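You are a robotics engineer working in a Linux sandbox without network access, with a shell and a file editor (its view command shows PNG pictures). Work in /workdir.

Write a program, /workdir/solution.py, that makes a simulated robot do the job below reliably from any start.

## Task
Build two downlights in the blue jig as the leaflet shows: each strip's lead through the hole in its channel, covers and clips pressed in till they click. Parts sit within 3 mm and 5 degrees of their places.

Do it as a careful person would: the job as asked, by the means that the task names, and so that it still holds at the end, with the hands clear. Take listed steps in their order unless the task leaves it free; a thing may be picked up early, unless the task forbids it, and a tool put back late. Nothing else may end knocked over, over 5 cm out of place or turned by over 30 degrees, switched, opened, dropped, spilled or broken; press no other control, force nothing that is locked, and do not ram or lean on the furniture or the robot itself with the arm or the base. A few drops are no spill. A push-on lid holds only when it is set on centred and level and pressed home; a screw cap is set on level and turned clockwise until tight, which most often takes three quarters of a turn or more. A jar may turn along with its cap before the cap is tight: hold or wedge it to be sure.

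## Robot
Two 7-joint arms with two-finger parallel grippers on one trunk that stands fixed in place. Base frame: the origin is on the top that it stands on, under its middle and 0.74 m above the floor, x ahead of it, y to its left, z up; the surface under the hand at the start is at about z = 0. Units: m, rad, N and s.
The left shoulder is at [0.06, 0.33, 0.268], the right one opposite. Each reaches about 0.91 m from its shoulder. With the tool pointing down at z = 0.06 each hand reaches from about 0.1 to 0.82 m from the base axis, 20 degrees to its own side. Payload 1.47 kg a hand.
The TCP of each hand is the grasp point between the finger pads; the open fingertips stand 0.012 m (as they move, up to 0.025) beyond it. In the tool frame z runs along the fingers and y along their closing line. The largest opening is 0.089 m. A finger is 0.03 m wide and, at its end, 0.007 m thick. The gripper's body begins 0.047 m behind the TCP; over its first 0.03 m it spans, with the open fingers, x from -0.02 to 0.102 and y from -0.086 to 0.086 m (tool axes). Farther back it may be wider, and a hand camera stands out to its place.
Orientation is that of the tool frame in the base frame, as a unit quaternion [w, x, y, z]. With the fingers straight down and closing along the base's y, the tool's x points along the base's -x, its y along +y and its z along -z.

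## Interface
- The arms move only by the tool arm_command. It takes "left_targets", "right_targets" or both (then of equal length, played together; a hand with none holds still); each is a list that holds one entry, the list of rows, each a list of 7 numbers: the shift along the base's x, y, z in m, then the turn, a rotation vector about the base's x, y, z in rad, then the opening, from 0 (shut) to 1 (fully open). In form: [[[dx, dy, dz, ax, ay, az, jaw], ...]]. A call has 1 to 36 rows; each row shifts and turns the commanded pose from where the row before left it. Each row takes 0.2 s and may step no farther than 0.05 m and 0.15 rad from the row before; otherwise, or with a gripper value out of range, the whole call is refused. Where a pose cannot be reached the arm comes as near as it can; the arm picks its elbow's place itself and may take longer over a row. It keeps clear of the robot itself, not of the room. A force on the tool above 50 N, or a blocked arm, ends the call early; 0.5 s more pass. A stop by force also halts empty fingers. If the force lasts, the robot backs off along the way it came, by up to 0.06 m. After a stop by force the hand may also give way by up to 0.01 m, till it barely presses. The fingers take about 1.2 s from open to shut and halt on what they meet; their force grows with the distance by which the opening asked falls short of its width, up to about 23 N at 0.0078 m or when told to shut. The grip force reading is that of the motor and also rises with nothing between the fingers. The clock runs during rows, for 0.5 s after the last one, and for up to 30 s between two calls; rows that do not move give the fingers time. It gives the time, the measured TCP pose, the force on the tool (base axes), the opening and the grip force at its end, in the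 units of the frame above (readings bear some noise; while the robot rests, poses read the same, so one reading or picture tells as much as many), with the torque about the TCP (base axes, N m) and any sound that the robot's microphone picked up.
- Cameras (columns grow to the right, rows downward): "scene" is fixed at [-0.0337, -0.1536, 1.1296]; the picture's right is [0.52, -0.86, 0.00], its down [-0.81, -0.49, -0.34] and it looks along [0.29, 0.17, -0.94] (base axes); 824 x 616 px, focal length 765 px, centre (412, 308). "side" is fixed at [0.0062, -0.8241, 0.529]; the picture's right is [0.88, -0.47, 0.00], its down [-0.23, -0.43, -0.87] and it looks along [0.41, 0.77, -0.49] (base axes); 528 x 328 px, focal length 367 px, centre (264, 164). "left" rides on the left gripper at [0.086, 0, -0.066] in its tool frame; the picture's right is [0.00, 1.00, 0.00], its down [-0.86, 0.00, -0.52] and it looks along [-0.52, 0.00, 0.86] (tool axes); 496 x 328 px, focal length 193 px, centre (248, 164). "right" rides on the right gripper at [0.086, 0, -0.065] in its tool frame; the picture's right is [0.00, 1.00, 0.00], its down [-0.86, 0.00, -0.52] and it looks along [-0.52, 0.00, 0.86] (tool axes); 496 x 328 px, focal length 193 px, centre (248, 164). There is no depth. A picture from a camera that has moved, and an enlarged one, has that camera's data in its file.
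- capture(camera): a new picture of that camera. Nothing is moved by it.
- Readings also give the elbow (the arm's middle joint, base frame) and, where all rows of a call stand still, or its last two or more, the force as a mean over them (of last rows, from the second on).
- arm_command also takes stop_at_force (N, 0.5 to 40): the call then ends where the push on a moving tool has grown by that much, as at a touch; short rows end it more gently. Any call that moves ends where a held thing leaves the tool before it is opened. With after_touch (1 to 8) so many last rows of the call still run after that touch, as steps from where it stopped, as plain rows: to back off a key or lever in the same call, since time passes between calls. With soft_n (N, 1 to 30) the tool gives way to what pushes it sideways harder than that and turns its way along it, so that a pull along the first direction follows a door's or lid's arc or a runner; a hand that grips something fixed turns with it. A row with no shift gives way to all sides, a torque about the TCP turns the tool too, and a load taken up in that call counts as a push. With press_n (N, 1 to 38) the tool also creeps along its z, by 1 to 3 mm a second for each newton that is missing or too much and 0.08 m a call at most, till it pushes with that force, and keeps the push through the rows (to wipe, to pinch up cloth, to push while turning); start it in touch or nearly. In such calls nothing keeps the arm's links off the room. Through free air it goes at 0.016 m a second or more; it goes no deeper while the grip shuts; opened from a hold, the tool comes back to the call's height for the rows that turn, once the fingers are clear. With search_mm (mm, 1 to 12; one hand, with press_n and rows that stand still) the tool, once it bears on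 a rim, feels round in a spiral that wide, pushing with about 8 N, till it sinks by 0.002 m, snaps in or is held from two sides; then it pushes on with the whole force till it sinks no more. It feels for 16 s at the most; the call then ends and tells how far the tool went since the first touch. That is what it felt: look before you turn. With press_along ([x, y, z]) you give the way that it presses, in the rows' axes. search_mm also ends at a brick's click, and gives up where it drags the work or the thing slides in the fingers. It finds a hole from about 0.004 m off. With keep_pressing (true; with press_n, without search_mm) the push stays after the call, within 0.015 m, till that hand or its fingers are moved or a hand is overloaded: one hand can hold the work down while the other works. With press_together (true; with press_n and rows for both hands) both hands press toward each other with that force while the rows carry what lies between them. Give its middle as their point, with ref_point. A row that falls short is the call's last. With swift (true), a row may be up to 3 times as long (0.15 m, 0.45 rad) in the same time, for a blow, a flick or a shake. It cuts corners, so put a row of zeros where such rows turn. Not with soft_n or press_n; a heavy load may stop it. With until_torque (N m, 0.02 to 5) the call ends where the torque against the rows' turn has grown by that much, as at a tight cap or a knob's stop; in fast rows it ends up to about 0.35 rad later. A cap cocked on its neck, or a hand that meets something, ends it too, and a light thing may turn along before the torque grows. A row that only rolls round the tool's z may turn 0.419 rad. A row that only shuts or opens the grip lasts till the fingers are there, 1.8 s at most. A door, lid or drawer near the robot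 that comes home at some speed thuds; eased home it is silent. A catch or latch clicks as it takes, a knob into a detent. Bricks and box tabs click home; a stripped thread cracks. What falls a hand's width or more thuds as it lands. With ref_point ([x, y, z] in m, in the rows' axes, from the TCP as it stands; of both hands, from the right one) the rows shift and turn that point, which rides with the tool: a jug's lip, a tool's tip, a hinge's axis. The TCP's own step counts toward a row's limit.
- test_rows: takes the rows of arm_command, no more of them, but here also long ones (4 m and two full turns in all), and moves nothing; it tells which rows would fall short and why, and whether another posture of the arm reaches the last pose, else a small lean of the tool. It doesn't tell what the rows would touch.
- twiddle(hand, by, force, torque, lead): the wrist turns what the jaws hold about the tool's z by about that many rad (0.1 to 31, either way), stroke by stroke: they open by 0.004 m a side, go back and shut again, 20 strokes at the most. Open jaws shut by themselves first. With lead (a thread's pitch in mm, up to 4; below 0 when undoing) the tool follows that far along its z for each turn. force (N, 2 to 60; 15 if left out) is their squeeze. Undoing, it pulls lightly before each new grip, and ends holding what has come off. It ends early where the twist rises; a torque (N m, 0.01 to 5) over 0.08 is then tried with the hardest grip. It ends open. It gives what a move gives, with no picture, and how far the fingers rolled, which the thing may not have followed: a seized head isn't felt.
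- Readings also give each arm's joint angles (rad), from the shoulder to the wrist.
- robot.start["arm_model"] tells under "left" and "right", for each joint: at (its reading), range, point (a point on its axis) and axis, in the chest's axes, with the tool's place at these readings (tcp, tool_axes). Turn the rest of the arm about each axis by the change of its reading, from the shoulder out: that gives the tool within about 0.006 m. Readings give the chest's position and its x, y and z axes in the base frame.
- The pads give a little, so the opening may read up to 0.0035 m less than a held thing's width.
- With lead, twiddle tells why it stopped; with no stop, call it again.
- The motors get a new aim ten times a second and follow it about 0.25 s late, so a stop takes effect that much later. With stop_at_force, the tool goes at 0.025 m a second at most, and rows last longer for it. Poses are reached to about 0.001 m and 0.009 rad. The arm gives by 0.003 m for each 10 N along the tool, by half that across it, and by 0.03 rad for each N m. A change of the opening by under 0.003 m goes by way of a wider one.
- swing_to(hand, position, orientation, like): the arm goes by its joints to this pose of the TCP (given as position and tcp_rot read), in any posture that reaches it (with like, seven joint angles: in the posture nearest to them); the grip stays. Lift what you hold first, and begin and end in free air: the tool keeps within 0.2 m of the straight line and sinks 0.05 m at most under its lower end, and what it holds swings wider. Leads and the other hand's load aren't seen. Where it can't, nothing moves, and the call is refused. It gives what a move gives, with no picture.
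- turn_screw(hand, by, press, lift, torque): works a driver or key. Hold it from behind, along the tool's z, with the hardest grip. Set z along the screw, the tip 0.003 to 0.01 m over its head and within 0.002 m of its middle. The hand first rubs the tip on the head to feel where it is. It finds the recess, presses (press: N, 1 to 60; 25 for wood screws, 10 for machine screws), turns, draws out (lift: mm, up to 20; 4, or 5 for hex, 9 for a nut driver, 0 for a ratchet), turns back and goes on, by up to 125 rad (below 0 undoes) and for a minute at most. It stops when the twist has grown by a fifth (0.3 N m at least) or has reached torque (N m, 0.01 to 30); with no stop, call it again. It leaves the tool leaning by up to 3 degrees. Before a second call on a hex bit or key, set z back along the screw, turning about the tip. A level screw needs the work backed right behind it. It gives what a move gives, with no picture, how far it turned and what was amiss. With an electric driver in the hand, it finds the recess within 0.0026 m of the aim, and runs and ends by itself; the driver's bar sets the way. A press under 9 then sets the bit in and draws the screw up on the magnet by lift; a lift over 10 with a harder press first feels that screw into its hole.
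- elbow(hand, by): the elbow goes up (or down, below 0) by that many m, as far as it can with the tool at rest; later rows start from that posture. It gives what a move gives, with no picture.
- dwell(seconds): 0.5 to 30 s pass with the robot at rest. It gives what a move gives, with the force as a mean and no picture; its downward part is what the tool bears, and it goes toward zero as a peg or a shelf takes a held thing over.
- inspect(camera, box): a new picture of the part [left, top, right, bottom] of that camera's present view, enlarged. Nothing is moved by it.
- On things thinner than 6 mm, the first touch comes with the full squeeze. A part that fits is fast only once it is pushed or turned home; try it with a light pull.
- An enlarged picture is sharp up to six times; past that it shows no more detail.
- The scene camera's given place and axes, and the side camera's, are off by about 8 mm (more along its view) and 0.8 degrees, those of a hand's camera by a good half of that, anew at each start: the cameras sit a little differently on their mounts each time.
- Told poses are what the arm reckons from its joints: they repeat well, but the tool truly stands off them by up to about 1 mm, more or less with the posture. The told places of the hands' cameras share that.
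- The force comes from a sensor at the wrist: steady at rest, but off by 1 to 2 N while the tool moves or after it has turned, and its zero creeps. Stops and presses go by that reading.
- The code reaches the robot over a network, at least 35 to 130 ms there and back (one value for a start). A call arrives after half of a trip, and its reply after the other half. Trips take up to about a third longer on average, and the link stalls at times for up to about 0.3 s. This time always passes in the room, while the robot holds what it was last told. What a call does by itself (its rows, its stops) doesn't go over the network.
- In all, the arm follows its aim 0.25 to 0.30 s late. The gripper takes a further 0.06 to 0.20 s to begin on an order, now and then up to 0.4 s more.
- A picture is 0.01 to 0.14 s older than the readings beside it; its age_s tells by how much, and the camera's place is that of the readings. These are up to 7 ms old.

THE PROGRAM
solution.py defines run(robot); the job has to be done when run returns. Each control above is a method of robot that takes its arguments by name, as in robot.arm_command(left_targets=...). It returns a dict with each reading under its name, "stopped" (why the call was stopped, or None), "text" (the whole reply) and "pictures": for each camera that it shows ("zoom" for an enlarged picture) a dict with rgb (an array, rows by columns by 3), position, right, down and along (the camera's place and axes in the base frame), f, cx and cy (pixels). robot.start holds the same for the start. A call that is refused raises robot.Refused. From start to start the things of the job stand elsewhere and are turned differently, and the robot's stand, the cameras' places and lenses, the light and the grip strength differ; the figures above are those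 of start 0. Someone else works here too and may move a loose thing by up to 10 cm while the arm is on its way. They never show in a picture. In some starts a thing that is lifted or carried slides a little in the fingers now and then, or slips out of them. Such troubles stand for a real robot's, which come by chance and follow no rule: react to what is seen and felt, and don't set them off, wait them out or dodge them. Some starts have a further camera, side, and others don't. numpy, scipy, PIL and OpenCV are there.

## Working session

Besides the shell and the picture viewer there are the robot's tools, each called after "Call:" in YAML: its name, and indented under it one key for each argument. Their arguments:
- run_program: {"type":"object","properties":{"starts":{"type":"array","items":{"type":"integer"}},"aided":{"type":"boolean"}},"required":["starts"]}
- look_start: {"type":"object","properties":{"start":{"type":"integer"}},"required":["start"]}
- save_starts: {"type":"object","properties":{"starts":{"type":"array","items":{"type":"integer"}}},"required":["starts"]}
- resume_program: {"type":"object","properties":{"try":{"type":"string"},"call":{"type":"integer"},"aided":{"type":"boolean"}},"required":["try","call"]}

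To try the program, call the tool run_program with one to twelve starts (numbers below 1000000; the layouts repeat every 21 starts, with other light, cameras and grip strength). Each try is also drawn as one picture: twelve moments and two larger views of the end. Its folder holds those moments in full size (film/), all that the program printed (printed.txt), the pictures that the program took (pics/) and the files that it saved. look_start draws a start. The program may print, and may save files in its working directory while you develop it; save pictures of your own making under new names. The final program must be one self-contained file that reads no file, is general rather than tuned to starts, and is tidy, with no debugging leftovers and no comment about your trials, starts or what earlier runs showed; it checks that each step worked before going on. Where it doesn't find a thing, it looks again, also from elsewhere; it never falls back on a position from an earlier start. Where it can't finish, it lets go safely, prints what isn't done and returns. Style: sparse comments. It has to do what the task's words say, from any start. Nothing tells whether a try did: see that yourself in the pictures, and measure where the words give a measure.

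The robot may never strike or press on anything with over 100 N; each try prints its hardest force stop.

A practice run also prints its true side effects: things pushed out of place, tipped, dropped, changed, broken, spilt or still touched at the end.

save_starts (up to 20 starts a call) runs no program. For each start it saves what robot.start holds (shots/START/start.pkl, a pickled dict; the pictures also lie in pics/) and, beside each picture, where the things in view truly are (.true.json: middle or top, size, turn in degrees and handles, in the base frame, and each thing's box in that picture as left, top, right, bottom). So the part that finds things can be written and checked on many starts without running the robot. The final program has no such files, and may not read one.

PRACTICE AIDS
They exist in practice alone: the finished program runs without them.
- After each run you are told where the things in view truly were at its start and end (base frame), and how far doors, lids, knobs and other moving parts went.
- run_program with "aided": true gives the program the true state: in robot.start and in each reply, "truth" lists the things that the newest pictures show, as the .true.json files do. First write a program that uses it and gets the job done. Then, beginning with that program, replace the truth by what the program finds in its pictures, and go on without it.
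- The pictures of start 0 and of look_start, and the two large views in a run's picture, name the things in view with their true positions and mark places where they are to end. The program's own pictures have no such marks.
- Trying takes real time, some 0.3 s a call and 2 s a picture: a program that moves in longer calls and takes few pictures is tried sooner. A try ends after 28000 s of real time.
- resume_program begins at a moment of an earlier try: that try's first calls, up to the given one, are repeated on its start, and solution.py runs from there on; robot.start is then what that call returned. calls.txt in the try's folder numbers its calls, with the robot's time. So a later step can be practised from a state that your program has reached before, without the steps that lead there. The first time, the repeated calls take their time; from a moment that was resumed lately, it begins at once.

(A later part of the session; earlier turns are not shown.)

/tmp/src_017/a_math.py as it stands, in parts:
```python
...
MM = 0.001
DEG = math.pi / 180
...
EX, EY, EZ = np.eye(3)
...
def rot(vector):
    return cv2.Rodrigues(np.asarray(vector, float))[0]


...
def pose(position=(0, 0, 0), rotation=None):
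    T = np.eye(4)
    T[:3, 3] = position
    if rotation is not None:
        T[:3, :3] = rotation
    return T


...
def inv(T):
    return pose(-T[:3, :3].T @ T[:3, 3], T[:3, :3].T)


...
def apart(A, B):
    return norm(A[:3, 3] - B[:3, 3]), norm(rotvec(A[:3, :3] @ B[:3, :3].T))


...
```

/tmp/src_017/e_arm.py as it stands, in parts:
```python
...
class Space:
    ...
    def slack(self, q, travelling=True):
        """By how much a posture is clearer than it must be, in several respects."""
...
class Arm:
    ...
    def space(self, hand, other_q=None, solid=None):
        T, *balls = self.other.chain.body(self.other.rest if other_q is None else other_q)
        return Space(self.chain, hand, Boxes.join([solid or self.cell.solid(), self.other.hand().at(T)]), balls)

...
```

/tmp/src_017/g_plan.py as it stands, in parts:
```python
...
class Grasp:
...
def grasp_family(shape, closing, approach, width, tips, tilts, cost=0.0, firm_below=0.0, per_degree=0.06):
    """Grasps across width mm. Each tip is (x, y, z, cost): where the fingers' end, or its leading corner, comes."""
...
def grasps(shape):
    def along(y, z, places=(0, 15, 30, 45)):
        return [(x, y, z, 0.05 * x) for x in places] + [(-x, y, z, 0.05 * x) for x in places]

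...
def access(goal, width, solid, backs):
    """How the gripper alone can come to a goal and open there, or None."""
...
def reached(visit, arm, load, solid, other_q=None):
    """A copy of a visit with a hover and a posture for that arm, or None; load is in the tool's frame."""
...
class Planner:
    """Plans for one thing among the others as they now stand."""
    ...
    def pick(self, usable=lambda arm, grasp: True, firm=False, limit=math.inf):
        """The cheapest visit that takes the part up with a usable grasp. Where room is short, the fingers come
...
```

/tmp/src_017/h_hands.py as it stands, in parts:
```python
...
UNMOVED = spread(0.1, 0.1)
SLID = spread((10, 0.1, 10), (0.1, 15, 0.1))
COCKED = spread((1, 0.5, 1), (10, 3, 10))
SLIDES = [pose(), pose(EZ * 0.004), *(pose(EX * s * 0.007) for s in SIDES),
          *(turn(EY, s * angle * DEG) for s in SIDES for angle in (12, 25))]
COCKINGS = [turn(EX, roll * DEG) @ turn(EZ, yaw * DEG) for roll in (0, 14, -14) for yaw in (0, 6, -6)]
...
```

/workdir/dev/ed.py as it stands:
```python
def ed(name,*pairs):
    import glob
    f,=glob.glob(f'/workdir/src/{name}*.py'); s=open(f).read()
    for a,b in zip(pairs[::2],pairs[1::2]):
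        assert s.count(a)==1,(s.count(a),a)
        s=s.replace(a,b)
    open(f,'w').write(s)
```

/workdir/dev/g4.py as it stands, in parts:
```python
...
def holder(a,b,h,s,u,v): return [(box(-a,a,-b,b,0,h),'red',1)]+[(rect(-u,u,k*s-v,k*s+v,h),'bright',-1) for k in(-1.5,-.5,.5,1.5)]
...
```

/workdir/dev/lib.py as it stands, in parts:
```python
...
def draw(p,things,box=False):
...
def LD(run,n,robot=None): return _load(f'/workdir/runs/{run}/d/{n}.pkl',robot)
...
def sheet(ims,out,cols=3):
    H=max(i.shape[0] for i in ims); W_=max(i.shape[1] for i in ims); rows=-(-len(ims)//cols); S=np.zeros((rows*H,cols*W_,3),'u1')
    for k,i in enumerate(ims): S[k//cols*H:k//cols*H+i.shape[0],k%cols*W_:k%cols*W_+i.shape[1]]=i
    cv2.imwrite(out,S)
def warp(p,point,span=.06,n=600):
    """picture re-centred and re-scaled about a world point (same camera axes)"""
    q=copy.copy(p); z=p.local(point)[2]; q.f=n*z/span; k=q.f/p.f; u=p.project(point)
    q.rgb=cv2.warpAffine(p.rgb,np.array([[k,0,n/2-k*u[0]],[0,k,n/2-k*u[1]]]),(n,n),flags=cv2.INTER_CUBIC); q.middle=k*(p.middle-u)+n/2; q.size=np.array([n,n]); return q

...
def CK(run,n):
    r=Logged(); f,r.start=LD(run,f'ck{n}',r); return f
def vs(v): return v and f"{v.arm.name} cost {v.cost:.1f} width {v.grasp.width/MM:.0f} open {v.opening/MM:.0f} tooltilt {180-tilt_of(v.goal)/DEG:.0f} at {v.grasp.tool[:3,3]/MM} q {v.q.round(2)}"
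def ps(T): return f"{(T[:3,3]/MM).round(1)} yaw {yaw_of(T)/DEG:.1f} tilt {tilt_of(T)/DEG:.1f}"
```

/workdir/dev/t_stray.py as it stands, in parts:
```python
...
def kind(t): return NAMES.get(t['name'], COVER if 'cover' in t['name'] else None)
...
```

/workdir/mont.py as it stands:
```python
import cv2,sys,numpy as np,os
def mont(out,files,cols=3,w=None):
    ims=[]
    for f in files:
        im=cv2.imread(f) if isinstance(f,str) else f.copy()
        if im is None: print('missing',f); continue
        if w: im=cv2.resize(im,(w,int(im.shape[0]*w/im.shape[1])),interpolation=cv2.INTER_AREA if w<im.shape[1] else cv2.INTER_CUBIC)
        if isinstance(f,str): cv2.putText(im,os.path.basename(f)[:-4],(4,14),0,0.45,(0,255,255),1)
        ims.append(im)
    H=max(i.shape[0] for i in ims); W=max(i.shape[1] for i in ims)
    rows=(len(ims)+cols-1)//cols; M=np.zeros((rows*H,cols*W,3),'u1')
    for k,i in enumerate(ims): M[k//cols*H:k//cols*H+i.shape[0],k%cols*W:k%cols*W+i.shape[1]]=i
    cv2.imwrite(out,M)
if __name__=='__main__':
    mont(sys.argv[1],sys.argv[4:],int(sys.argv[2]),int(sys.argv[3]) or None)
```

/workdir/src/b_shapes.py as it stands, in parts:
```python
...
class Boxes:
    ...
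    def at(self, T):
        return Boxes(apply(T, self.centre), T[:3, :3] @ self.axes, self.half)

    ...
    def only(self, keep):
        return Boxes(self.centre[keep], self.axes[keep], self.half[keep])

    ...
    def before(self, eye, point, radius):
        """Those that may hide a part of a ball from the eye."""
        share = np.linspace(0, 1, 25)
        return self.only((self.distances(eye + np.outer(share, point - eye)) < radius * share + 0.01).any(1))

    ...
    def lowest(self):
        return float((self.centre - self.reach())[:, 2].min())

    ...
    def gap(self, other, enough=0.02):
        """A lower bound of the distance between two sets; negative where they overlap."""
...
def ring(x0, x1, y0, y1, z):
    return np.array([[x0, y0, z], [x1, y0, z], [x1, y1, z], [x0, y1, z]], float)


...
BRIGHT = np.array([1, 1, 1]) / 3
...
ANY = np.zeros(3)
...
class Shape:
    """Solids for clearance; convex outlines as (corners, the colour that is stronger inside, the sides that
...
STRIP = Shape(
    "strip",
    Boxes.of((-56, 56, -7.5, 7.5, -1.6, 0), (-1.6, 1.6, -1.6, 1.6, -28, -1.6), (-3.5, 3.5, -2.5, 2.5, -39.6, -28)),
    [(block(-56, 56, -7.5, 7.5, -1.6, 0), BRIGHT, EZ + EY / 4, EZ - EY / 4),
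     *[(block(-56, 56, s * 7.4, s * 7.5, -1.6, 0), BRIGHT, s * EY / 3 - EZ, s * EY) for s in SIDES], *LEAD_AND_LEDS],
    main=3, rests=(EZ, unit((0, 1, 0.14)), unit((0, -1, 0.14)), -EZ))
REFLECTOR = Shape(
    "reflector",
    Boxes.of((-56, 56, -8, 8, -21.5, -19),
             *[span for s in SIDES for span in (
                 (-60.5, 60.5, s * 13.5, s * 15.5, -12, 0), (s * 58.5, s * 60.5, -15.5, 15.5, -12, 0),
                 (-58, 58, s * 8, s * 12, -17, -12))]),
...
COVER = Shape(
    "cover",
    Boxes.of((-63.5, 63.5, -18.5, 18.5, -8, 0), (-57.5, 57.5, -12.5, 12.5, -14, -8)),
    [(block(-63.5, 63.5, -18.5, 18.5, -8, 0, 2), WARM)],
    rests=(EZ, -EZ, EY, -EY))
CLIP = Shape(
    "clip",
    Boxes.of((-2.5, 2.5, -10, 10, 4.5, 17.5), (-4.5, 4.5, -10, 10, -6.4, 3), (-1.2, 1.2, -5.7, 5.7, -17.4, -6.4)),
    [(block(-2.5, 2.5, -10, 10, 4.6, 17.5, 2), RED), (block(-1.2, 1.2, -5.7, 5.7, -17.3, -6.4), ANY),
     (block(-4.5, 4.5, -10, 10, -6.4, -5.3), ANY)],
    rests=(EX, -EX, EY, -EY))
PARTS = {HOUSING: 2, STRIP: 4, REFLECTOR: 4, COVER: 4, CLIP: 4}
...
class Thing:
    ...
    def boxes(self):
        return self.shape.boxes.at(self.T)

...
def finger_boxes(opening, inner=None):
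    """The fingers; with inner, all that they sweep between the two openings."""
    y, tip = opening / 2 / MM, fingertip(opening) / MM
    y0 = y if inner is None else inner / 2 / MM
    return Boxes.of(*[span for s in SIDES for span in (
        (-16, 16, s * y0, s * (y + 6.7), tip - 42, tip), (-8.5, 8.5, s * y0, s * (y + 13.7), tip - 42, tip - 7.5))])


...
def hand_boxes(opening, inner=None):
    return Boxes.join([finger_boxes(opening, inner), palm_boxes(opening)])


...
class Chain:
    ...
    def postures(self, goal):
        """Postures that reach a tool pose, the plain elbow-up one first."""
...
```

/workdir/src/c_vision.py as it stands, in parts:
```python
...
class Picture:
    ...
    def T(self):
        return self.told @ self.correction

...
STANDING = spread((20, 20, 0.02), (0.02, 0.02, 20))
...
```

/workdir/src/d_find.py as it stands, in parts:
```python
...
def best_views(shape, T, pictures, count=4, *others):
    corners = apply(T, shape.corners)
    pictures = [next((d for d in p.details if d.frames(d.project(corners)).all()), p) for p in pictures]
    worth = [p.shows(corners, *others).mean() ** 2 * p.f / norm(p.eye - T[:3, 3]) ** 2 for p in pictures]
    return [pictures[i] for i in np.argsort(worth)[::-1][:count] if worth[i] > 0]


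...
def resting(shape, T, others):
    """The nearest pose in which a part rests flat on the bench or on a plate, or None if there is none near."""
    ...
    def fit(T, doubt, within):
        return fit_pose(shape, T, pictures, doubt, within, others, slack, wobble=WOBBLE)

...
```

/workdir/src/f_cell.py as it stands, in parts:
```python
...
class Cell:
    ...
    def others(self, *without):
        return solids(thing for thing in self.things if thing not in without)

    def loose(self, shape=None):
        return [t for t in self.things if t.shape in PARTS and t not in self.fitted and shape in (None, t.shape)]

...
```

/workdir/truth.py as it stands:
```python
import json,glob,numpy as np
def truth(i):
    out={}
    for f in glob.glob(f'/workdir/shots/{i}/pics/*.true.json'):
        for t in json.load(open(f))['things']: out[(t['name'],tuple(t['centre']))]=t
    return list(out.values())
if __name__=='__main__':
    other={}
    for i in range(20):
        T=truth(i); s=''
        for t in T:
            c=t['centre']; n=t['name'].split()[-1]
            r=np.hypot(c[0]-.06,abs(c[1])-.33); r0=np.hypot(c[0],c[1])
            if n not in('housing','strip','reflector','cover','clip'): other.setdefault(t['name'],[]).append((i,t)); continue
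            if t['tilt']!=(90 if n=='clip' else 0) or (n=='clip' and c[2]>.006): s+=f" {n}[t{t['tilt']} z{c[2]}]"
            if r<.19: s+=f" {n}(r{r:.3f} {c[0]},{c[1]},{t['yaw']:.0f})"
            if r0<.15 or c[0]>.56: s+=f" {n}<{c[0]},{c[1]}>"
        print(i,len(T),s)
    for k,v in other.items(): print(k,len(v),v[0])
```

```bash
cd /workdir && cat dev/ed.py && cat dev/lib.py | head -70 && cat dev/prelude.py && cat build.py && cat fk.sh && cat dev/t_plan.py
```

```text
def ed(name,*pairs):
    import glob
    f,=glob.glob(f'/workdir/src/{name}*.py'); s=open(f).read()
    for a,b in zip(pairs[::2],pairs[1::2]):
        assert s.count(a)==1,(s.count(a),a)
        s=s.replace(a,b)
    open(f,'w').write(s)
import glob,pickle,sys,time
sys.path.insert(0,'/workdir')
for _f in sorted(glob.glob('/workdir/src/*.py')): exec(compile(open(_f).read(),_f,'exec'))
from mont import mont
from truth import truth
np.set_printoptions(precision=4,suppress=True,linewidth=170,legacy="1.25")
def START(i): return pickle.load(open(f'/workdir/shots/{i}/start.pkl','rb'))
def DATA(s): return pickle.load(open(f'/workdir/runs/005_start{s}/data.pkl','rb'))
S5=[21,23,25,26,27,28,30,32,33,36,37,38]
def screen(d): return Boxes.join([palm_boxes(.089),finger_boxes(.089)]).at(d['tool'])
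def stitched(s):
    CAL=pickle.load(open('/workdir/dev/cal5.pkl','rb'))[s]; D=[d for d in DATA(s) if d['tag']=='survey']; out=[]
    for i in range(0,len(D),4):
        t=[d['shot'] for d in D[i:i+4]]
        sh=dict(t[0],rgb=np.vstack([np.hstack([t[0]['rgb'],t[1]['rgb']]),np.hstack([t[2]['rgb'],t[3]['rgb']])]))
        p=Picture(sh,CAL[D[i]['hand']],screen(D[i])); p.d=D[i]; out.append(p)
    return out,CAL['jigleft']
def DEBUG(*a): pass
def draw(p,things,box=False):
    im=np.clip(p.rgb,0,255).astype('u1')[...,::-1].copy()
    for t in things:
        if box or not t.shape.outlines:
            for c in t.boxes.corners().reshape(-1,8,3):
                if (p.local(c)[:,2]>0.01).all():
                    u=(p.project(c)*16).astype(int)
                    for i in range(8):
                        for k in (1,2,4):
                            if not i&k: cv2.line(im,tuple(u[i].tolist()),tuple(u[i|k].tolist()),(0,255,255),1,cv2.LINE_AA,4)
        else:
            for u in p.project(outline_points(t.shape,t.T,p,p.screen)[0]): cv2.circle(im,(int(u[0]*16),int(u[1]*16)),10,(255,0,255),-1,cv2.LINE_AA,4)
    return im
def centre(t): c=t.shape.corners; return apply(t.T,(c.min(0)+c.max(0))/2)
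def alltruth(s):
    T={}
    for d in DATA(s):
        for t in d['truth'] or []: T[(t['name'],tuple(np.round(t['centre'],2)))]=t
    return list(T.values())
def crop(p,pts,things=(),w=480,border=15,box=False):
    q=p.around(np.array(pts),border); lo=(p.middle-q.middle).round().astype(int); k=w/max(q.size)
    q.rgb=cv2.resize(p.rgb[lo[1]:lo[1]+q.size[1],lo[0]:lo[0]+q.size[0]],None,fx=k,fy=k,interpolation=cv2.INTER_CUBIC); q.f=p.f*k; q.middle=(q.middle+.5)*k-.5; q.size=np.array(q.rgb.shape[1::-1])
    return draw(q,things,box)
_p=open('/workdir/dev/prelude.py').read(); exec(_p[_p.index('_SH ='):_p.index('_CELL = ')])
def LD(run,n,robot=None): return _load(f'/workdir/runs/{run}/d/{n}.pkl',robot)
def shown(run,n,w=480,border=25,guess=False):
    d=LD(run,n); t=Thing(d['shape'],d['guess' if guess else 'T']); im=crop(d['picture'],t.boxes.corners(),[t],w,border)
    cv2.putText(im,f"{run[-8:]} #{n} {d['tag']}",(3,14),0,.5,(0,255,255),1); return im
def sheet(ims,out,cols=3):
    H=max(i.shape[0] for i in ims); W_=max(i.shape[1] for i in ims); rows=-(-len(ims)//cols); S=np.zeros((rows*H,cols*W_,3),'u1')
    for k,i in enumerate(ims): S[k//cols*H:k//cols*H+i.shape[0],k%cols*W_:k%cols*W_+i.shape[1]]=i
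    cv2.imwrite(out,S)
def warp(p,point,span=.06,n=600):
    """picture re-centred and re-scaled about a world point (same camera axes)"""
    q=copy.copy(p); z=p.local(point)[2]; q.f=n*z/span; k=q.f/p.f; u=p.project(point)
    q.rgb=cv2.warpAffine(p.rgb,np.array([[k,0,n/2-k*u[0]],[0,k,n/2-k*u[1]]]),(n,n),flags=cv2.INTER_CUBIC); q.middle=k*(p.middle-u)+n/2; q.size=np.array([n,n]); return q

def surveys():
    import os
    for s in S5: yield f'005_start{s}',stitched(s)[0],*pickle.load(open('/workdir/dev/worlds.pkl','rb'))[s][:2]
    for f in sorted(glob.glob('/workdir/runs/*/d/1.pkl')):
        run=f.split('/')[-3]
        try: d=LD(run,1)
        except Exception: continue
        if len(d.get('pictures',()))>=8: yield run,d['pictures'],d['low'],d['high']
def _set(s,d):
    if 'T' in d: d['correction']=inv(d['told'])@d.pop('T')
    d.setdefault('details',[]); s.__dict__.update(d)
Picture.__setstate__=_set
class Logged: pass
def _sett(s,d): d.setdefault('look',d['shape']); s.__dict__.update(d)
Thing.__setstate__=_sett

# ================= dev only
import os, pickle, time, traceback, io
np.set_printoptions(precision=1, suppress=True, linewidth=200, legacy="1.25")
_LOG = None
_N = [0, 0, 0.0, 0]
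MAX_SETBACKS = 10
_SH = {s.name: s for s in (JIG, RACK, HOLDER, LEAFLET, *PARTS)}
def log(*a):
    print(f"[{_N[0]} {_N[2]:.0f}s]", *a, file=_LOG, flush=True)
def qs(q):
    return "q=" + ",".join(f"{v:.2f}" for v in q)
def ps(T):
    return f"{T[:3,3]/MM} yaw {yaw_of(T)/DEG:.1f} tilt {tilt_of(T)/DEG:.1f}"
def ds(A, B):
    return f"d={(A-B)[:3,3]/MM} r={rotvec(A[:3,:3]@B[:3,:3].T)/DEG}"
class _P(pickle.Pickler):
    def persistent_id(s, o):
        if isinstance(o, Logged): return "robot"
        if isinstance(o, Shape) and o.name in _SH: return o.name if _SH[o.name] is o else "any " + o.name
        if isinstance(o, type) and globals().get(o.__name__) is o: return "class " + o.__name__
def _dump(o, f):
    with open(f, "wb") as h: _P(h).dump(o)
def _load(f, robot=None):
    u = pickle.Unpickler(open(f, "rb"))
    u.persistent_load = lambda k: robot if k == "robot" else globals()[k[6:]] if k.startswith("class ") else ANYHOW[_SH[k[4:]]] if k.startswith("any ") else _SH[k]
    return u.load()
_CELL = [None]
def DEBUG(tag, *a):
    if tag in ("take", "load", "base", "placed", "seen"):
        thing, fit, picture = a[:3]
        _N[1] += 1
        extra = ""
        if tag == "load":
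            R = a[3][:3, :3]
            extra = f"tool d={(fit.T-thing.T)[:3,3]@R/MM} r={rotvec(fit.T[:3,:3]@thing.T[:3,:3].T)@R/DEG}"
        log(f"{tag} #{_N[1]} {thing.shape.name} bel {fit.belief:.2f} sup {fit.support:.2f} n {fit.count}", extra or ds(fit.T, thing.T), "" if extra else ps(fit.T))
        _dump(dict(tag=tag, shape=thing.shape, guess=thing.T, T=fit.T, picture=picture, rest=a[3:], things=[t for t in _CELL[0].things if t is not thing]), f"d/{_N[1]}.pkl")
    elif tag == "plan":
        t, v = a
        log("PLAN", t.shape.name, ps(t.T), v.arm.name, f"cost {v.cost:.1f} width {v.grasp.width/MM:.0f} open {v.opening/MM:.0f} tooltilt {180-tilt_of(v.goal)/DEG:.0f} at {v.grasp.tool[:3,3]/MM}")
    elif tag == "explored":
        c = a[0]
        log("bench", c.low / MM, c.high / MM, [x.correction[:3, 3] / MM for x in c.arms], "missing", [s.name for s in c.missing()])
        for t in c.things: log("   ", t.shape.name, ps(t.T))
    elif tag == "checkpoint":
        _CELL[0] = a[0].cell
        _dump((a[0], a[0].cell.robot.start), f"d/ck{_N[0]}.pkl")
    elif tag == "update":
        _N[1] += 1
        log(f"update #{_N[1]}", len(a[1]), "pictures")
        _dump(dict(things=a[0].things, low=a[0].low, high=a[0].high, pictures=a[1], stale=a[2]), f"d/{_N[1]}.pkl")
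    elif tag == "strays":
        for score, t in a[0][:1]: log(f"stray {t.shape.name} score {score:.2f} bel {t.belief:.2f}", ps(t.T))
    elif tag in _SH:
        pass
    else:
        log(tag, *a)
        if tag == "SETBACK":
            _N[3] += 1
            if _N[3] >= MAX_SETBACKS: raise RuntimeError("enough setbacks")
class Logged:
    def __init__(s, r): s.r, s.start, s.Refused = r, r.start, r.Refused
    def __getattr__(s, name):
        def f(**k):
            try: r = getattr(s.r, name)(**k)
            except s.Refused as e:
                log("  REFUSED", name, str(e)[:100], "to", qs(k.get("like", []))); _N[0] += REFUSED_COUNTS; raise
            _N[0] += 1
            _N[2] = r.get("time_s", _N[2])
            h = k.get("hand") or ("left" if "left_targets" in k else "right" if "right_targets" in k else None)
            heard = [l for l in r["text"].split("\n") if name != "inspect" and not l.startswith(("left", "right", "time_s", "chest", "stopped", "head", "stops so"))]
            if h:
                o = {a: b for a, b in k.items() if a not in ("hand", "left_targets", "right_targets", "like", "orientation", "position")}
                R = np.zeros((1, 7))
                if name == "arm_command":
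                    R = np.array(k[h + "_targets"][0]); o["rows"] = f"{len(R)} {R.sum(0)[:3]/MM} jaw {R[-1,6]*88.9:.1f}"
                log("  .", name[:5], h[0], o or "", np.array(r[h + "_position"]) / MM, "F", np.array(r[h + "_wrist_force"]), f"w {r[h+'_gripper_width']/MM:.1f}", ("STOP " + r["stopped"][11:18] + r["stopped"].split(":")[-1][:45]) if r["stopped"] else "", qs(r[h + "_joint angles"]) if name == "swing_to" or abs(R.sum(0)[:3]).max() > 0.04 else "")
            if heard: log("HEARD", heard, r.get("heard"))
            return r
        return f
REFUSED_COUNTS = 0
_run = run
def run(robot):
    global _LOG, Cell, Fitter
    _LOG = open("log.txt", "w"); os.makedirs("d", exist_ok=True)
    robot = Logged(robot); t0 = time.time()
    try:
        if RESUME:
            now = robot.start
            fitter, robot.start = _load(RESUME, robot)
            _N[0] = int(RESUME.split("ck")[-1][:-4])
            fresh = Fitter(Cell(robot))
            for old, new in [(fitter, fresh), (fitter.cell, fresh.cell), *zip(fitter.cell.arms, fresh.cell.arms)]:
                for k, v in vars(new).items(): vars(old).setdefault(k, v)
            _CELL[0] = fitter.cell
            Cell.explore = lambda s: None
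            if EXPERIMENT: return EXPERIMENT(fitter)
            _C, _F = Cell, Fitter
            def Cell(r):
                global Cell
                Cell = _C; return fitter.cell
            def Fitter(c):
                global Fitter
                Fitter = _F; return fitter
        _run(robot)
    except Exception:
        log(traceback.format_exc()); print(traceback.format_exc()[-90:])
    finally:
        log("END real", round(time.time() - t0), "cpu", round(time.process_time()))
EXPERIMENT = None
"""build.py final | dev [checkpoint.pkl [experiment.py]]"""
import glob,sys,os
s=''.join(open(f).read() for f in sorted(glob.glob('/workdir/src/*.py')))
if sys.argv[1]=='final':
    s=''.join(l for l in s.splitlines(True) if not l.strip().startswith('DEBUG('))
    assert 'DEBUG' not in s
else:
    s+=open('/workdir/dev/prelude.py').read()+f"RESUME = {os.path.abspath(sys.argv[2]) if len(sys.argv)>2 and sys.argv[2] else None!r}\n"
    if len(sys.argv)>3: s+=open(sys.argv[3]).read()
compile(s,'solution.py','exec'); open('/workdir/solution.py','w').write(s); print(len(s.splitlines()),'lines')
#!/bin/bash
# fk.sh "starts for cpu 1" "starts for cpu 2"
cd /workdir
(timeout 575 python3 dev/fake.py $1 > /tmp/f1.txt 2>&1 &  timeout 575 python3 dev/fake.py $2 > /tmp/f2.txt 2>&1; wait); cat /tmp/f1.txt /tmp/f2.txt | sed -E ':a; s/ (re|co)[LR][0-9.]+ / /g; ta' | cut -c1-420 | tail -40
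"""planner on found strays: t_plan.py half | names"""
_src=open('/workdir/dev/fake.py').read(); exec(_src[:_src.index("if __name__")])
import os
files=sorted(os.listdir('/workdir/dev/strays'))
if sys.argv[1] in '01': files=[f for f in files if hash(int(f[:2])//2+int(f[:2]))%2==int(sys.argv[1])]
else: files=[a+'.pkl' for a in sys.argv[1:]]
done=[]
_adv=Fitter.advance
def advance(self,shape):
    if not self.cell.loose(shape): OUT.append('OK'); raise KeyboardInterrupt
    if len(OUT)>12: OUT.append('LOOP'); raise KeyboardInterrupt
    _adv(self,shape)
Fitter.advance=advance
for f in files:
    n=len(_load('/workdir/dev/strays/'+f)['strays'])
    for i in range(n):
        d=_load('/workdir/dev/strays/'+f); x=d['strays'][i]; s=int(f[:2])
        if any(k==s and y.shape is x.shape and y.matches(x.T) for k,y in done): continue
        if tilt_of(x.T)<3*DEG and abs(x.boxes.lowest())<.002: continue
        done.append((s,Thing(x.shape,x.T)))
        r=Fake(s%21); r.w={}; c=Cell(r); c.low,c.high=d['low'],d['high']; c.things=list(d['things']); c.jig=next(t for t in c.things if t.shape is JIG)
        c.fitted=[t for t in c.things if t.shape is HOUSING and abs(t.position[2]-.03)<.004 and tilt_of(t.T)<3*DEG and t is not x]
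        order=list(PARTS)
        if x.shape is not HOUSING and len(c.fitted)<2: continue
        c.things=[t for t in c.things if t is x or t in c.fitted or t.shape not in order[:order.index(x.shape)+1] or t.boxes.gap(x.boxes)<.003 and t.shape is not x.shape]
        c.choose_rests(); OUT=[]; t0=time.time(); J=inv(c.jig.T)@x.T
        head=f"{f[:-4]} {x.shape.name} t{tilt_of(x.T)/DEG:.0f} p{math.asin(abs(x.T[2,0]))/DEG:.0f} {(J[:3,3]*1000).round()} y{yaw_of(J)/DEG%180:.0f}"
        Cell.missing=Cell.unsure=lambda c:[]
        try: Fitter(c).fit_all(x.shape)
        except KeyboardInterrupt: pass
        print(head,f'{time.time()-t0:.0f}s',' '.join(OUT),flush=True)
```

```bash
cd /workdir && grep -n "^def fit_pose" -A75 src/c_vision.py | cut -c1-150; grep -n "^STANDING\|^LOOSE\|^WOBBLE\|^def spread" -A2 src/c_vision.py
```

```text
135:def fit_pose(shape, guess, pictures, doubt=LOOSE, reach=0.005, others=Boxes.of(), slack=0.0, axes=np.eye(3),
136-             wobble=1e-6):
137-    """Moves a guessed pose till the shape's outlines lie on the pictures' edges. Each picture's aim may be off
138-    by about the angle wobble."""
139-    colours = np.array([colour for _, colour, _ in shape.outlines], np.float32)
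140-    views = []
141-    corners = apply(guess, shape.corners)
142-    for picture in pictures:
143-        if picture.frames(picture.project(corners)).any():
144-            scale = picture.f / max(picture.local(guess[:3, 3])[2], 0.03)
145-            screen = Boxes.join([picture.screen, others]).before(picture.eye, guess[:3, 3], shape.radius + reach)
146-            views.append((picture.around(corners, 12 + 2.5 * reach * scale), screen, scale))
147-    T, glare, shifts = guess.copy(), 0.2, np.zeros((len(views), 2))
148-    stiffness = np.concatenate([doubt, [0.15], np.repeat([wobble * view[0].f for view in views], 2)]) ** -2
149-    judged = []
150-    for shrink in (1, 0.7, 0.45, 0.25, 0.12, 0, 0):
151-        off = np.array([T[:3, 3] - guess[:3, 3], rotvec(T[:3, :3] @ guess[:3, :3].T)]) @ axes
152-        H, g = np.diag(stiffness), -stiffness * np.array([*off.flat, glare - 0.2, *shifts.flat])
153-        judged = []
154-        for (picture, screen, scale), which in zip(views, np.eye(len(views))):
155-            points, normals, owner, votes = outline_points(shape, T, picture, screen)
156-            if not len(points):
157-                continue
158-            pixels = max(reach * shrink * scale, 2.5 + slack * scale)
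159-            miss, contrast = nearest_edges(picture.rgb, picture.project(points), normals, colours[owner], pixels)
160-            c = picture.local(points)
161-            across = np.column_stack([normals, -(normals * c[:, :2]).sum(1) / c[:, 2]]) * (picture.f / c[:, 2:])
162-            across = across @ picture.T[:3, :3].T @ axes
163-            J = np.column_stack([across, cross((points - T[:3, 3]) @ axes, across), colours[owner].sum(1),
164-                                 np.kron(which, normals)])
165-            miss = miss - glare * J[:, 6]
166-            trust = np.clip((contrast - 2) / 10, 0, 1)
167-            step = np.zeros(len(stiffness))
168-            for _ in range(3):
169-                weight = trust / (1 + ((miss - J @ step) / (0.3 * pixels)) ** 2) ** 2
170-                own = (J.T * weight) @ J
171-                step = np.linalg.solve(own + np.diag(stiffness + 0.05 * np.diag(own)), (J.T * weight) @ miss)
172-            H += own
173-            g += (J.T * weight) @ miss
174-            hits = (contrast > 5) & (np.abs(miss) < 1 + slack * scale)
175-            judged += zip(hits.tolist(), votes.tolist(), (owner < shape.main).tolist())
176-        step = np.linalg.solve(H, g)
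177-        T, glare = pose(T[:3, 3] + axes @ step[:3], rot(axes @ step[3:6]) @ T[:3, :3]), glare + step[6]
178-        for view, shift, change in zip(views, shifts, step[7:].reshape(-1, 2)):
179-            shift += change
180-            view[0].middle += change
181-    return Fit(T, H[:6, :6], judged)
182-
183-
184-def doubled(x, y):
185-    return np.stack([x * x - y * y, 2 * x * y], -1)
186-
187-
188-def normals_of(lines):
189-    run = lines[:, -1:] - lines[:, :1] + 1e-9
190-    return run[..., ::-1] * [1, -1] / np.linalg.norm(run, axis=-1, keepdims=True)
191-
192-
193-class NewEdges:
194-    """A picture's edges, as vectors at twice their angle; those of the known solids are dimmed."""
195-
196-    def __init__(self, picture, known):
197-        self.picture = picture
198-        lines = cv2.createLineSegmentDetector().detect(picture.rgb[..., 0].copy())[0]
199-        self.segments = np.reshape([] if lines is None else lines, (-1, 2, 2))
200-        smooth = cv2.GaussianBlur(picture.rgb.astype(np.float32), (0, 0), 1.0)
201-        gx, gy = (cv2.Sobel(smooth, cv2.CV_32F, *order, scale=1 / 8) for order in ((1, 0), (0, 1)))
202-        self.field = doubled(gx, gy).sum(2) / ((gx * gx + gy * gy).sum(2) + 20)[..., None]
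203-        pairs = [(i, i + bit) for bit in (1, 2, 4) for i in range(8) if not i & bit]
204-        a, b = known.corners().reshape(-1, 8, 3)[:, pairs].reshape(-1, 2, 3).transpose(1, 0, 2)
205-        count = (np.linalg.norm(b - a, axis=1) / 0.008 + 1).astype(int)
206-        step = np.repeat((b - a) / count[:, None], count, 0)
207-        points = np.repeat(a, count, 0) + step * np.concatenate([np.arange(n) + 0.5 for n in count])[:, None]
208-        seen = picture.frames(picture.project(points))
209-        seen[seen] = ~known.grown(-0.7 * MM).hide(picture.eye, points[seen])
210-        if seen.any():
125:def spread(shift, angle):
126-    """Standard deviations of a pose along and about three axes, from millimetres and degrees."""
127-    return np.concatenate([np.ones(3) * shift * MM, np.ones(3) * angle * DEG])
--
130:LOOSE = spread(20, 20)
131:STANDING = spread((20, 20, 0.02), (0.02, 0.02, 20))
132:WOBBLE = 0.003
133-
134-
```

```bash
cd /workdir && rm -rf /tmp/src_020 && cp -r src /tmp/src_020 && cat > /tmp/e.py <<'EOF'
import sys; sys.path.insert(0,'/workdir/dev')
from ed import ed
ed('h_',
'''CLEAR_ABOVE = {HOUSING: 18, STRIP: 46, REFLECTOR: 28, COVER: 12, CLIP: 16}
STOP_SHORT = {HOUSING: 6, STRIP: 3.5, REFLECTOR: 9, COVER: 3, CLIP: 4}''',
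'''CLEAR_ABOVE = {"housing": 18, "strip": 46, "reflector": 28, "cover": 12, "clip": 16}
STOP_SHORT = {"housing": 6, "strip": 3.5, "reflector": 9, "cover": 3, "clip": 4}''',
'CLEAR_ABOVE[shape] *','CLEAR_ABOVE[shape.name] *',
'abs(short) < STOP_SHORT[shape]','abs(short) < STOP_SHORT[shape.name]',
'(short < STOP_SHORT[shape] and','(short < STOP_SHORT[shape.name] and',
'''    best = fit(pose(), UNMOVED, 0.001)
    for changes, doubt, enough in ((SLIDES, SLID, 0.9), (COCKINGS, COCKED, 0.6)):
        if best.belief < enough:
            moved = max((fit(change, doubt, 0.006) for change in changes), key=lambda fit: fit.belief)
''','''    def merit(fit):
        shift, angle = apart(fit.T, holder.pose @ holder.load.T)
        return fit.belief - 0.01 * shift / MM - 0.004 * angle / DEG

    best, sunk = fit(pose(), UNMOVED, 0.001), pose(holder.pose[2, :3] * [-0.004, 0, -0.004])
    for changes, doubt, enough in (([sunk, *SLIDES], SLID, 0.9), (COCKINGS, COCKED, 0.6)):
        if best.belief < enough:
            moved = max((fit(change, doubt, 0.006) for change in changes), key=merit)
''',
'''    if arm.opening < 0.0007 or (askew and (grasp.firm or arm.opening > visit.opening - 0.002)):
''','''    on_another = finger_boxes(max(arm.opening - 0.008, 0)).at(arm.pose).gap(cell.others(thing)) < -MM
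    if arm.opening < 0.0007 or (askew and (grasp.firm or on_another or arm.opening > visit.opening - 0.002)):
''')
ed('d_',
'''    rest = resting(shape, free.T, others)
    if rest is None:
        return free
    level = fit(rest, STANDING, min(reach, 0.004))
    body = shape.boxes.at(free.T)
''','''    body = shape.boxes.at(free.T)
    rest = resting(shape, guess if body.lowest() < -0.006 else free.T, others)
    if rest is None:
        return free
    level = fit(rest, STANDING, min(reach, 0.004))
''')
ed('b_',
'''HOUSING = Shape(
    "housing",''','''FLANGE = ring(-70.5, 70.5, -52, 52, 48)
HOUSING = Shape(
    "housing",''',
'[(ring(-70.5, 70.5, -52, 52, 48), BRIGHT, EZ)] +','[(FLANGE, BRIGHT, EZ)] +',
'[(ring(-70.5, 70.5, -52, 52, 48), ANY, EZ), *','[(FLANGE, ANY, EZ), *')
ed('g_',
'''        if hand_boxes(width + MM).at(tool).gap(shape.boxes) > 0:
''','''        pads = (finger_boxes(width, width - 0.003).only(side).at(tool) for side in ([0], [2]))
        if hand_boxes(width + MM).at(tool).gap(shape.boxes) > 0 and all(pad.gap(shape.boxes) < 0 for pad in pads):
''',
'''        HOUSING: [(EY, -EZ, 20, along(0, 37, (0, 15, 25)), tilts, 0, 2),
                  (EY, EZ, 82, along(0, 16, (0, 30)), few, 2),
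                  (EZ, -EY, 48, along(20, 24, (0, 45)), few, 2)],
''','''        HOUSING: [(EY, -EZ, 20, along(0, 37, (0, 15, 25)), tilts, 0, 2),
                  (EY, -EZ, 22.5, along(1.25, 37, (0, 15)), few, 0, 2),
                  (EY, -EZ, 25, along(0, 37, (0, 15)), few, 0, 2),
                  (EY, -EZ, 37, along(26, 49.5, (0, 15)), (0,), 0, 2),
                  (EY, EZ, 82, along(0, 16, (0, 30)), few, 2),
                  (EZ, -EY, 48, along(20, 24, (0, 45)), few, 2)],
''',
'for z in (-6, -1, 5, 11)], (-35','for z in (-3, 1, 5, 11)], (-35',
'''               (EZ, -EY, 35, [(x, -2, 0, 0.05 * abs(x)) for x in (-10, 0, 10)], (0, 25, -25, 45, -45), 4)]}
    return [grasp for family in families[shape] for grasp in grasp_family(shape, *family)]
''','''               (EZ, -EY, 35, [(x, -2, 0, 0.05 * abs(x)) for x in (-10, 0, 10)], (0, 25, -25, 45, -45), 4),
               *[(EZ, way, 35, [(*(way * depth), 0.2 * (3 - depth)) for depth in (0, 2.5)], (0,), 4.5)
                 for way in (rot(EZ * roll * DEG) @ EX for roll in range(15, 180, 15))]]}
    return [grasp for kind in PARTS if kind.name == shape.name
            for family in families[kind] for grasp in grasp_family(shape, *family)]
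''')
EOF
python3 /tmp/e.py && sed -i 's/if isinstance(o, Shape) and o.name in _SH: return o.name if _SH\[o.name\] is o else "any " + o.name/if isinstance(o, Shape) and (o in _SH.values() or o in ANYHOW.values()): return o.name if _SH[o.name] is o else "any " + o.name/' dev/prelude.py && cat > /tmp/t.py <<'EOF'
exec(open('/workdir/dev/lib.py').read())
from collections import Counter
new={s:Counter(round(g.width/MM,1) for g in grasps(s)) for s in PARTS}
src=open('/tmp/src_020/g_plan.py').read()
G=dict(globals()); exec(src,G)
for s in PARTS: print(s.name,dict(new[s]),'\n    old',dict(Counter(round(g.width/MM,1) for g in G['grasps'](s))))
f=CK('017_start68',146); c=f.cell
for t in c.loose(CLIP):
    v=Planner(c,t).pick(); print(ps(inv(c.jig.T)@t.T), v and vs(v))
EOF
python3 /tmp/t.py 2>&1 | tail -20; sed -n 70,100p dev/lib.py; cat dev/fake.py
```

```text
housing {20.0: 88, 82.0: 18, 48.0: 36} 
    old {20.0: 88, 82.0: 18, 48.0: 36}
strip {15.0: 210, 1.6: 204, 7.0: 78, 5.0: 46} 
    old {15.0: 210, 1.6: 204, 7.0: 86, 5.0: 54}
reflector {31.0: 166, 21.5: 84, 32.0: 84, 2.0: 84} 
    old {31.0: 166, 21.5: 84, 32.0: 84, 2.0: 84}
cover {37.0: 166, 14.0: 84} 
    old {37.0: 166, 14.0: 84}
clip {20.0: 314, 9.0: 56, 5.0: 8, 35.0: 232} 
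    old {20.0: 314, 9.0: 72, 5.0: 8, 35.0: 168}
[ 135.  -144.6    4.5] yaw -166.0 tilt 90.0 right cost 1.4 width 20 open 29 tooltilt 0 at [-22.0909   0.       3.    ] q [ 0.72  0.33 -0.    1.88  0.    0.94  0.61]
[185.3  21.9   4.5] yaw -131.7 tilt 90.0 left cost 1.6 width 20 open 34 tooltilt 0 at [22.0909  0.     -3.    ] q [ 0.29  0.13  0.    2.14  0.    0.87 -2.85]
[-90.6  72.5  11.3] yaw -178.1 tilt 88.8 None
[-207.2  -68.6    4.5] yaw 54.2 tilt 90.0 left cost 1.3 width 20 open 34 tooltilt 0 at [22.0909  0.      3.    ] q [ 1.3  -0.79 -0.    2.94 -0.    0.99 -0.35]
Thing.__setstate__=_sett
def CK(run,n):
    r=Logged(); f,r.start=LD(run,f'ck{n}',r); return f
def vs(v): return v and f"{v.arm.name} cost {v.cost:.1f} width {v.grasp.width/MM:.0f} open {v.opening/MM:.0f} tooltilt {180-tilt_of(v.goal)/DEG:.0f} at {v.grasp.tool[:3,3]/MM} q {v.q.round(2)}"
def ps(T): return f"{(T[:3,3]/MM).round(1)} yaw {yaw_of(T)/DEG:.1f} tilt {tilt_of(T)/DEG:.1f}"
# kinematic stand-in for planner checks
exec(open('/workdir/dev/lib.py').read())
class Fake:
    class Refused(Exception): pass
    def __init__(s,i):
        s.start=START(i); s.s=dict(s.start,text='',stopped=None); s.ch={h:Chain(s.start,h) for h in HANDS}; s.swings=0
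    def set(s,h,q):
        T=s.ch[h].forward(q)[0]; s.s=dict(s.s,**{h+'_position':T[:3,3],h+'_tcp_rot':to_quaternion(T[:3,:3]),h+'_joint angles':q}); return s.s
    def swing_to(s,hand,position,orientation,like): s.swings+=1; return s.set(hand,np.array(like))
    def dwell(s,seconds): return s.s
    def arm_command(s,**k):
        h='left' if 'left_targets' in k else 'right'; R=np.array(k[h+'_targets'][0]); q=np.array(s.s[h+'_joint angles']); T=s.ch[h].forward(q)[0]; d=R.sum(0)
        q2=s.ch[h].solve(pose(T[:3,3]+d[:3],rot(d[3:6])@T[:3,:3]),q)
        if q2 is None: print('   ROW FAIL',q); q2=q
        s.s[h+'_gripper_width']=R[-1,6]*FULL_OPENING or s.w[h]
        return s.set(h,q2)
class FF:
    def __init__(s,T): s.T=T; s.support=s.belief=1; s.count=99
def fit_pose(shape,guess,*a,**k): return FF(guess)
settle=fit_pose
Cell.look_round=Cell.look_everywhere=lambda *a:OUT.append("LOOK")
Arm.close_up=lambda *a,**k:None
_take=take
def take(thing,visit):
    visit.arm.robot.w[visit.arm.name]=visit.grasp.width
    OUT.append(f"{thing.shape.name[:2]}{visit.arm.name[0].upper()}{visit.cost:.1f}"+('' if visit.grasp.firm else f'w{visit.grasp.width*1000:.0f}')); _take(thing,visit)
_lower=lower
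def lower(visit,shape):
    _lower(visit,shape); b=visit.target.base
    visit.arm.cell.clicked=bool(b and shape in SNAPPING)
    if not b or b.shape is RACK: OUT[-1]+='>aside'
    if not b:
        T=visit.target.T; up=max((T[:3,:3]@u for u in shape.rests[:2 if shape is CLIP else 1]),key=lambda u:u[2]); T=pose(T[:3,3],aligning(up,EZ)@T[:3,:3]); visit.target.seat=raised(T,-shape.boxes.at(T).lowest())
    return True
_lay=lay_down
def lay_down(arm):
    OUT.append('LAYDOWN'); load=arm.load; g=arm.grip
    def grip(o): arm.cell.things.append(Thing(load.shape,arm.pose@load.T)); g(o)
    arm.grip=grip; _lay(arm); del arm.grip; arm.cell.to_check=[]
    if OUT.count('LAYDOWN')>2: raise KeyboardInterrupt
Logged=Fake
def DEBUG(*a):
    if a[0]=='checkpoint': _dump(a[1],f'/tmp/fail{s}.pkl')
    if a[0]=='SETBACK': OUT.append(str(a[1])); raise KeyboardInterrupt
W=pickle.load(open('/workdir/dev/worlds.pkl','rb')); SH={s.name:s for s in (JIG,RACK,HOLDER,LEAFLET,*PARTS)}
def world(s):
    r=Fake(s%21 if s%21<20 else 0); r.w={}; c=Cell(r); c.low,c.high,th=W[s]
    c.things+=[Thing(SH.get(n) or Shape(n,Boxes(h*[0,0,1],np.eye(3)[None],h)),T) for n,T,h in th if n!='stand']; c.jig=c.things[1]; c.choose_rests(); Cell.explore=lambda c:None
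    return c
def built(s):
    c=world(s); f=Fitter(c)
    for shape in PARTS:
        bases=[c.jig] if shape is HOUSING else [t for t in c.fitted if t.shape is HOUSING]
        f.open_seats[shape]=seats=[Target(b,k@seat_of(shape)) for b in bases for k in TWINS]
        if shape is not CLIP:
            for t in c.loose(shape): t.T=seats.pop().T; c.fitted.append(t)
    return f
if __name__=='__main__':
  for s in list(map(int,sys.argv[1:])) or W:
    OUT=[]; c=world(s); t0=time.time()
    try: Fitter(c).build()
    except KeyboardInterrupt: pass
    print(s%21,round(time.time()-t0),'s',c.robot.swings,' '.join(OUT),flush=True)
```

```bash
cd /workdir && cat > /tmp/t.py <<'EOF'
exec(open('/workdir/dev/lib.py').read())
f=CK('017_start68',146); c=f.cell
print([ (t.shape.name, ps(inv(c.jig.T)@t.T)) for t in c.things if t.shape is HOUSING], len(c.fitted))
t=c.loose(CLIP)[2]; print((inv(c.jig.T)@t.T).round(3))
for o in c.things:
    if o is not t and o.boxes.gap(t.boxes,.08)<.08: print(o.shape.name, round(o.boxes.gap(t.boxes,.08)/MM,1), ps(inv(c.jig.T)@o.T))
P=Planner(c,t)
for g in grasps(CLIP):
    goal=t.T@g.tool
    if goal[2,2]<-0.5 and abs(goal[2,1])<.65:
        a=finger_boxes(g.width).at(goal).gap(P.solid,.005)/MM
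        if a>-2.5: print(round(g.width/MM),round(g.cost,1),goal[:3,2].round(2),round(a,1),round(hand_boxes(g.width).at(goal).gap(P.solid,.005)/MM,1), bool(access(goal,g.width,P.solid,[EZ])), (finger_boxes(g.width).at(goal).lowest()/MM))
d=LD('017_start68',1); vs_=best_views(CLIP,t.T,d['pictures'],3)
sheet([draw(warp(p,t.position,.07,400),[t]) for p in vs_],'/workdir/v/s.png')
EOF
python3 /tmp/t.py 2>&1 | tail -40
```

```text
[('housing', '[-28.7 226.3   0. ] yaw 1.4 tilt 0.0'), ('housing', '[-255.5  361.3    0. ] yaw 32.8 tilt 0.0')] 0
[[-0.771  0.637 -0.017 -0.091]
 [-0.026 -0.005  1.     0.072]
 [ 0.636  0.771  0.02   0.011]
 [ 0.     0.     0.     1.   ]]
jig 0.8 [0. 0. 0.] yaw -0.0 tilt 0.0
35 3.1 [ 0.77  0.03 -0.64] -1.0 -30.8 False -1.1234612116749754
35 3.1 [ 0.77  0.03 -0.64] -1.0 -1.0 False -1.1234612116749718
35 3.3 [ 0.77  0.03 -0.64] 1.3 -28.5 False 1.1896773387581605
35 3.3 [ 0.77  0.03 -0.64] 1.3 0.4 False 1.189677338758164
35 3.5 [ 0.77  0.03 -0.64] 1.9 -26.2 False 3.502815889191296
35 3.5 [ 0.77  0.03 -0.64] 1.9 1.8 False 3.5028158891912997
35 3.6 [ 0.77  0.03 -0.64] 1.9 -23.9 False 5.815954439624429
35 3.6 [ 0.77  0.03 -0.64] 1.9 1.9 False 5.815954439624436
35 4.7 [ 0.18  0.02 -0.98] -0.0 -0.0 False -0.120815158642186
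35 4.7 [ 0.18  0.02 -0.98] -0.0 -0.0 False -0.120815158642186
35 4.7 [ 0.18  0.02 -0.98] 3.1 3.1 True 2.963369575268663
35 4.7 [ 0.18  0.02 -0.98] 3.1 3.1 True 2.963369575268663
35 4.2 [ 0.43  0.03 -0.9 ] -1.8 -1.8 False -1.8973672641711785
35 4.2 [ 0.43  0.03 -0.9 ] -1.8 -1.8 False -1.8973672641711785
35 4.7 [ 0.18  0.02 -0.98] 1.9 1.9 True 6.047554309179516
35 4.7 [ 0.18  0.02 -0.98] 1.9 1.9 True 6.047554309179516
35 5.1 [ 0.58  0.03 -0.81] 1.6 1.6 False 1.52880166376081
35 5.1 [ 0.58  0.03 -0.81] 1.6 1.6 False 1.52880166376081
35 4.6 [ 0.58  0.03 -0.81] -0.4 -0.4 False -0.5070380970850601
35 4.6 [ 0.58  0.03 -0.81] -0.4 -0.4 False -0.5070380970850601
35 5.1 [ 0.35  0.03 -0.94] 2.7 2.7 True 5.21728484207817
35 5.1 [ 0.35  0.03 -0.94] 2.7 2.7 True 5.217284842078174
35 4.6 [ 0.35  0.03 -0.94] 0.2 0.2 False 2.8754978417644095
35 4.6 [ 0.35  0.03 -0.94] 0.2 0.2 False 2.8754978417644126
35 5.1 [ 0.09  0.02 -1.  ] 1.3 1.3 True 9.28686982702102
35 5.1 [ 0.09  0.02 -1.  ] 1.3 1.3 True 9.28686982702102
35 4.6 [ 0.09  0.02 -1.  ] -1.2 -1.2 False 6.798724501324748
35 4.6 [ 0.09  0.02 -1.  ] -1.2 -1.2 False 6.798724501324748
35 5.1 [-0.17  0.02 -0.99] -1.8 -1.8 False 8.158825394443326
35 5.1 [-0.17  0.02 -0.99] -1.8 -1.8 False 8.158825394443326
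```

View /workdir/v/s.png

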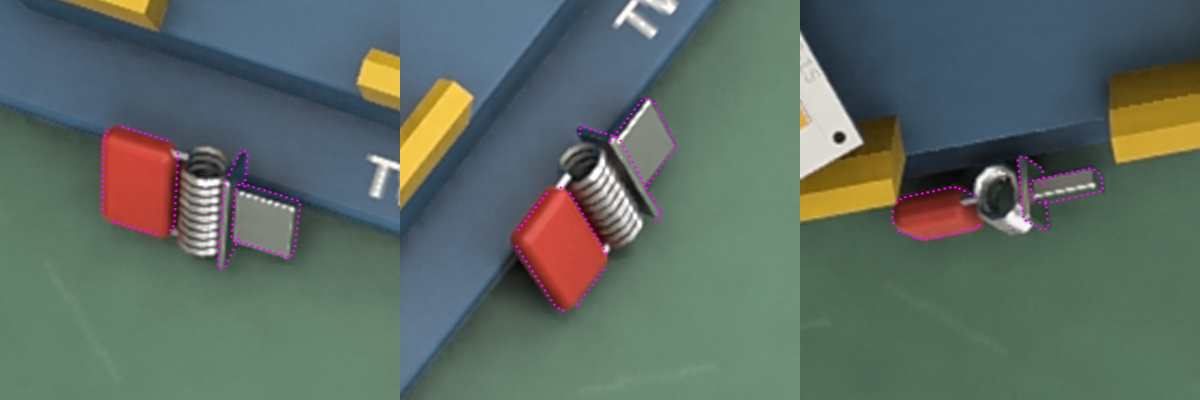

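```bash
cd /workdir && cat > /tmp/t.py <<'EOF'
exec(open('/workdir/dev/lib.py').read())
f=CK('017_start68',146); c=f.cell
t=c.loose(CLIP)[2]; print(ps(t.T))
P=Planner(c,t)
for g in grasps(CLIP):
    goal=t.T@g.tool
    if goal[2,2]<-0.5 and abs(goal[2,1])<.65:
        v=access(goal,g.width,P.solid,[EZ,-goal[:3,2]])
        if v:
            print(round(g.cost,1),round(v.cost,1),goal[:3,2].round(2),goal[:3,0].round(1),end=' ')
            for arm in c.arms:
                sp=arm.space(hand_boxes(v.opening),None,P.solid)
                qs=list(arm.chain.postures(v.before(.11)))
                print(arm.name[0],bool(reached(v,arm,CLIP.boxes.at(inv(g.tool)),P.solid)),len(qs),qs and max(((sp.slack(q,False)/MM).round() for q in qs),key=min),end=' ')
            print()
EOF
python3 /tmp/t.py 2>&1 | tail -40
```

```text
[238.9 242.3  11.3] yaw -178.0 tilt 88.8
4.7 0.0 [ 0.18  0.02 -0.98] [-1.  -0.  -0.2] l False 5 [ 72.  79.  17.  34. 353. 354.] r False 7 [ 67.  79. 149. 250. -47. -60.] 
4.7 0.0 [ 0.18  0.02 -0.98] [1.  0.  0.2] l False 9 [ 81.  79.  36.  39. 353. 354.] r False 7 [ 67.  79. 149. 250. -47. -45.] 
4.7 0.0 [ 0.18  0.02 -0.98] [-1.  -0.  -0.2] l False 5 [ 70.  82.  16.  34. 354. 354.] r False 7 [ 70.  82. 149. 250. -44. -60.] 
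4.7 0.0 [ 0.18  0.02 -0.98] [1.  0.  0.2] l False 9 [ 81.  82.  39.  43. 354. 354.] r False 7 [ 70.  82. 149. 250. -44. -41.] 
5.1 0.0 [ 0.35  0.03 -0.94] [-0.9 -0.  -0.3] l False 0 [] r False 8 [ 54.  66. 146. 247. -64. -60.] 
5.1 0.0 [ 0.35  0.03 -0.94] [0.9 0.  0.3] l False 0 [] r False 8 [ 54.  66. 146. 247. -64. -60.] 
5.1 0.0 [ 0.09  0.02 -1.  ] [-1.  -0.  -0.1] l False 9 [186. 101.  20.  43. 353. 358.] r False 7 [ 89. 101. 148. 254. -19. -60.] 
5.1 0.0 [ 0.09  0.02 -1.  ] [1.  0.  0.1] l False 9 [ 76. 101.  63.  67. 362. 358.] r False 7 [ 89. 101. 148. 254. -19. -17.] 
```

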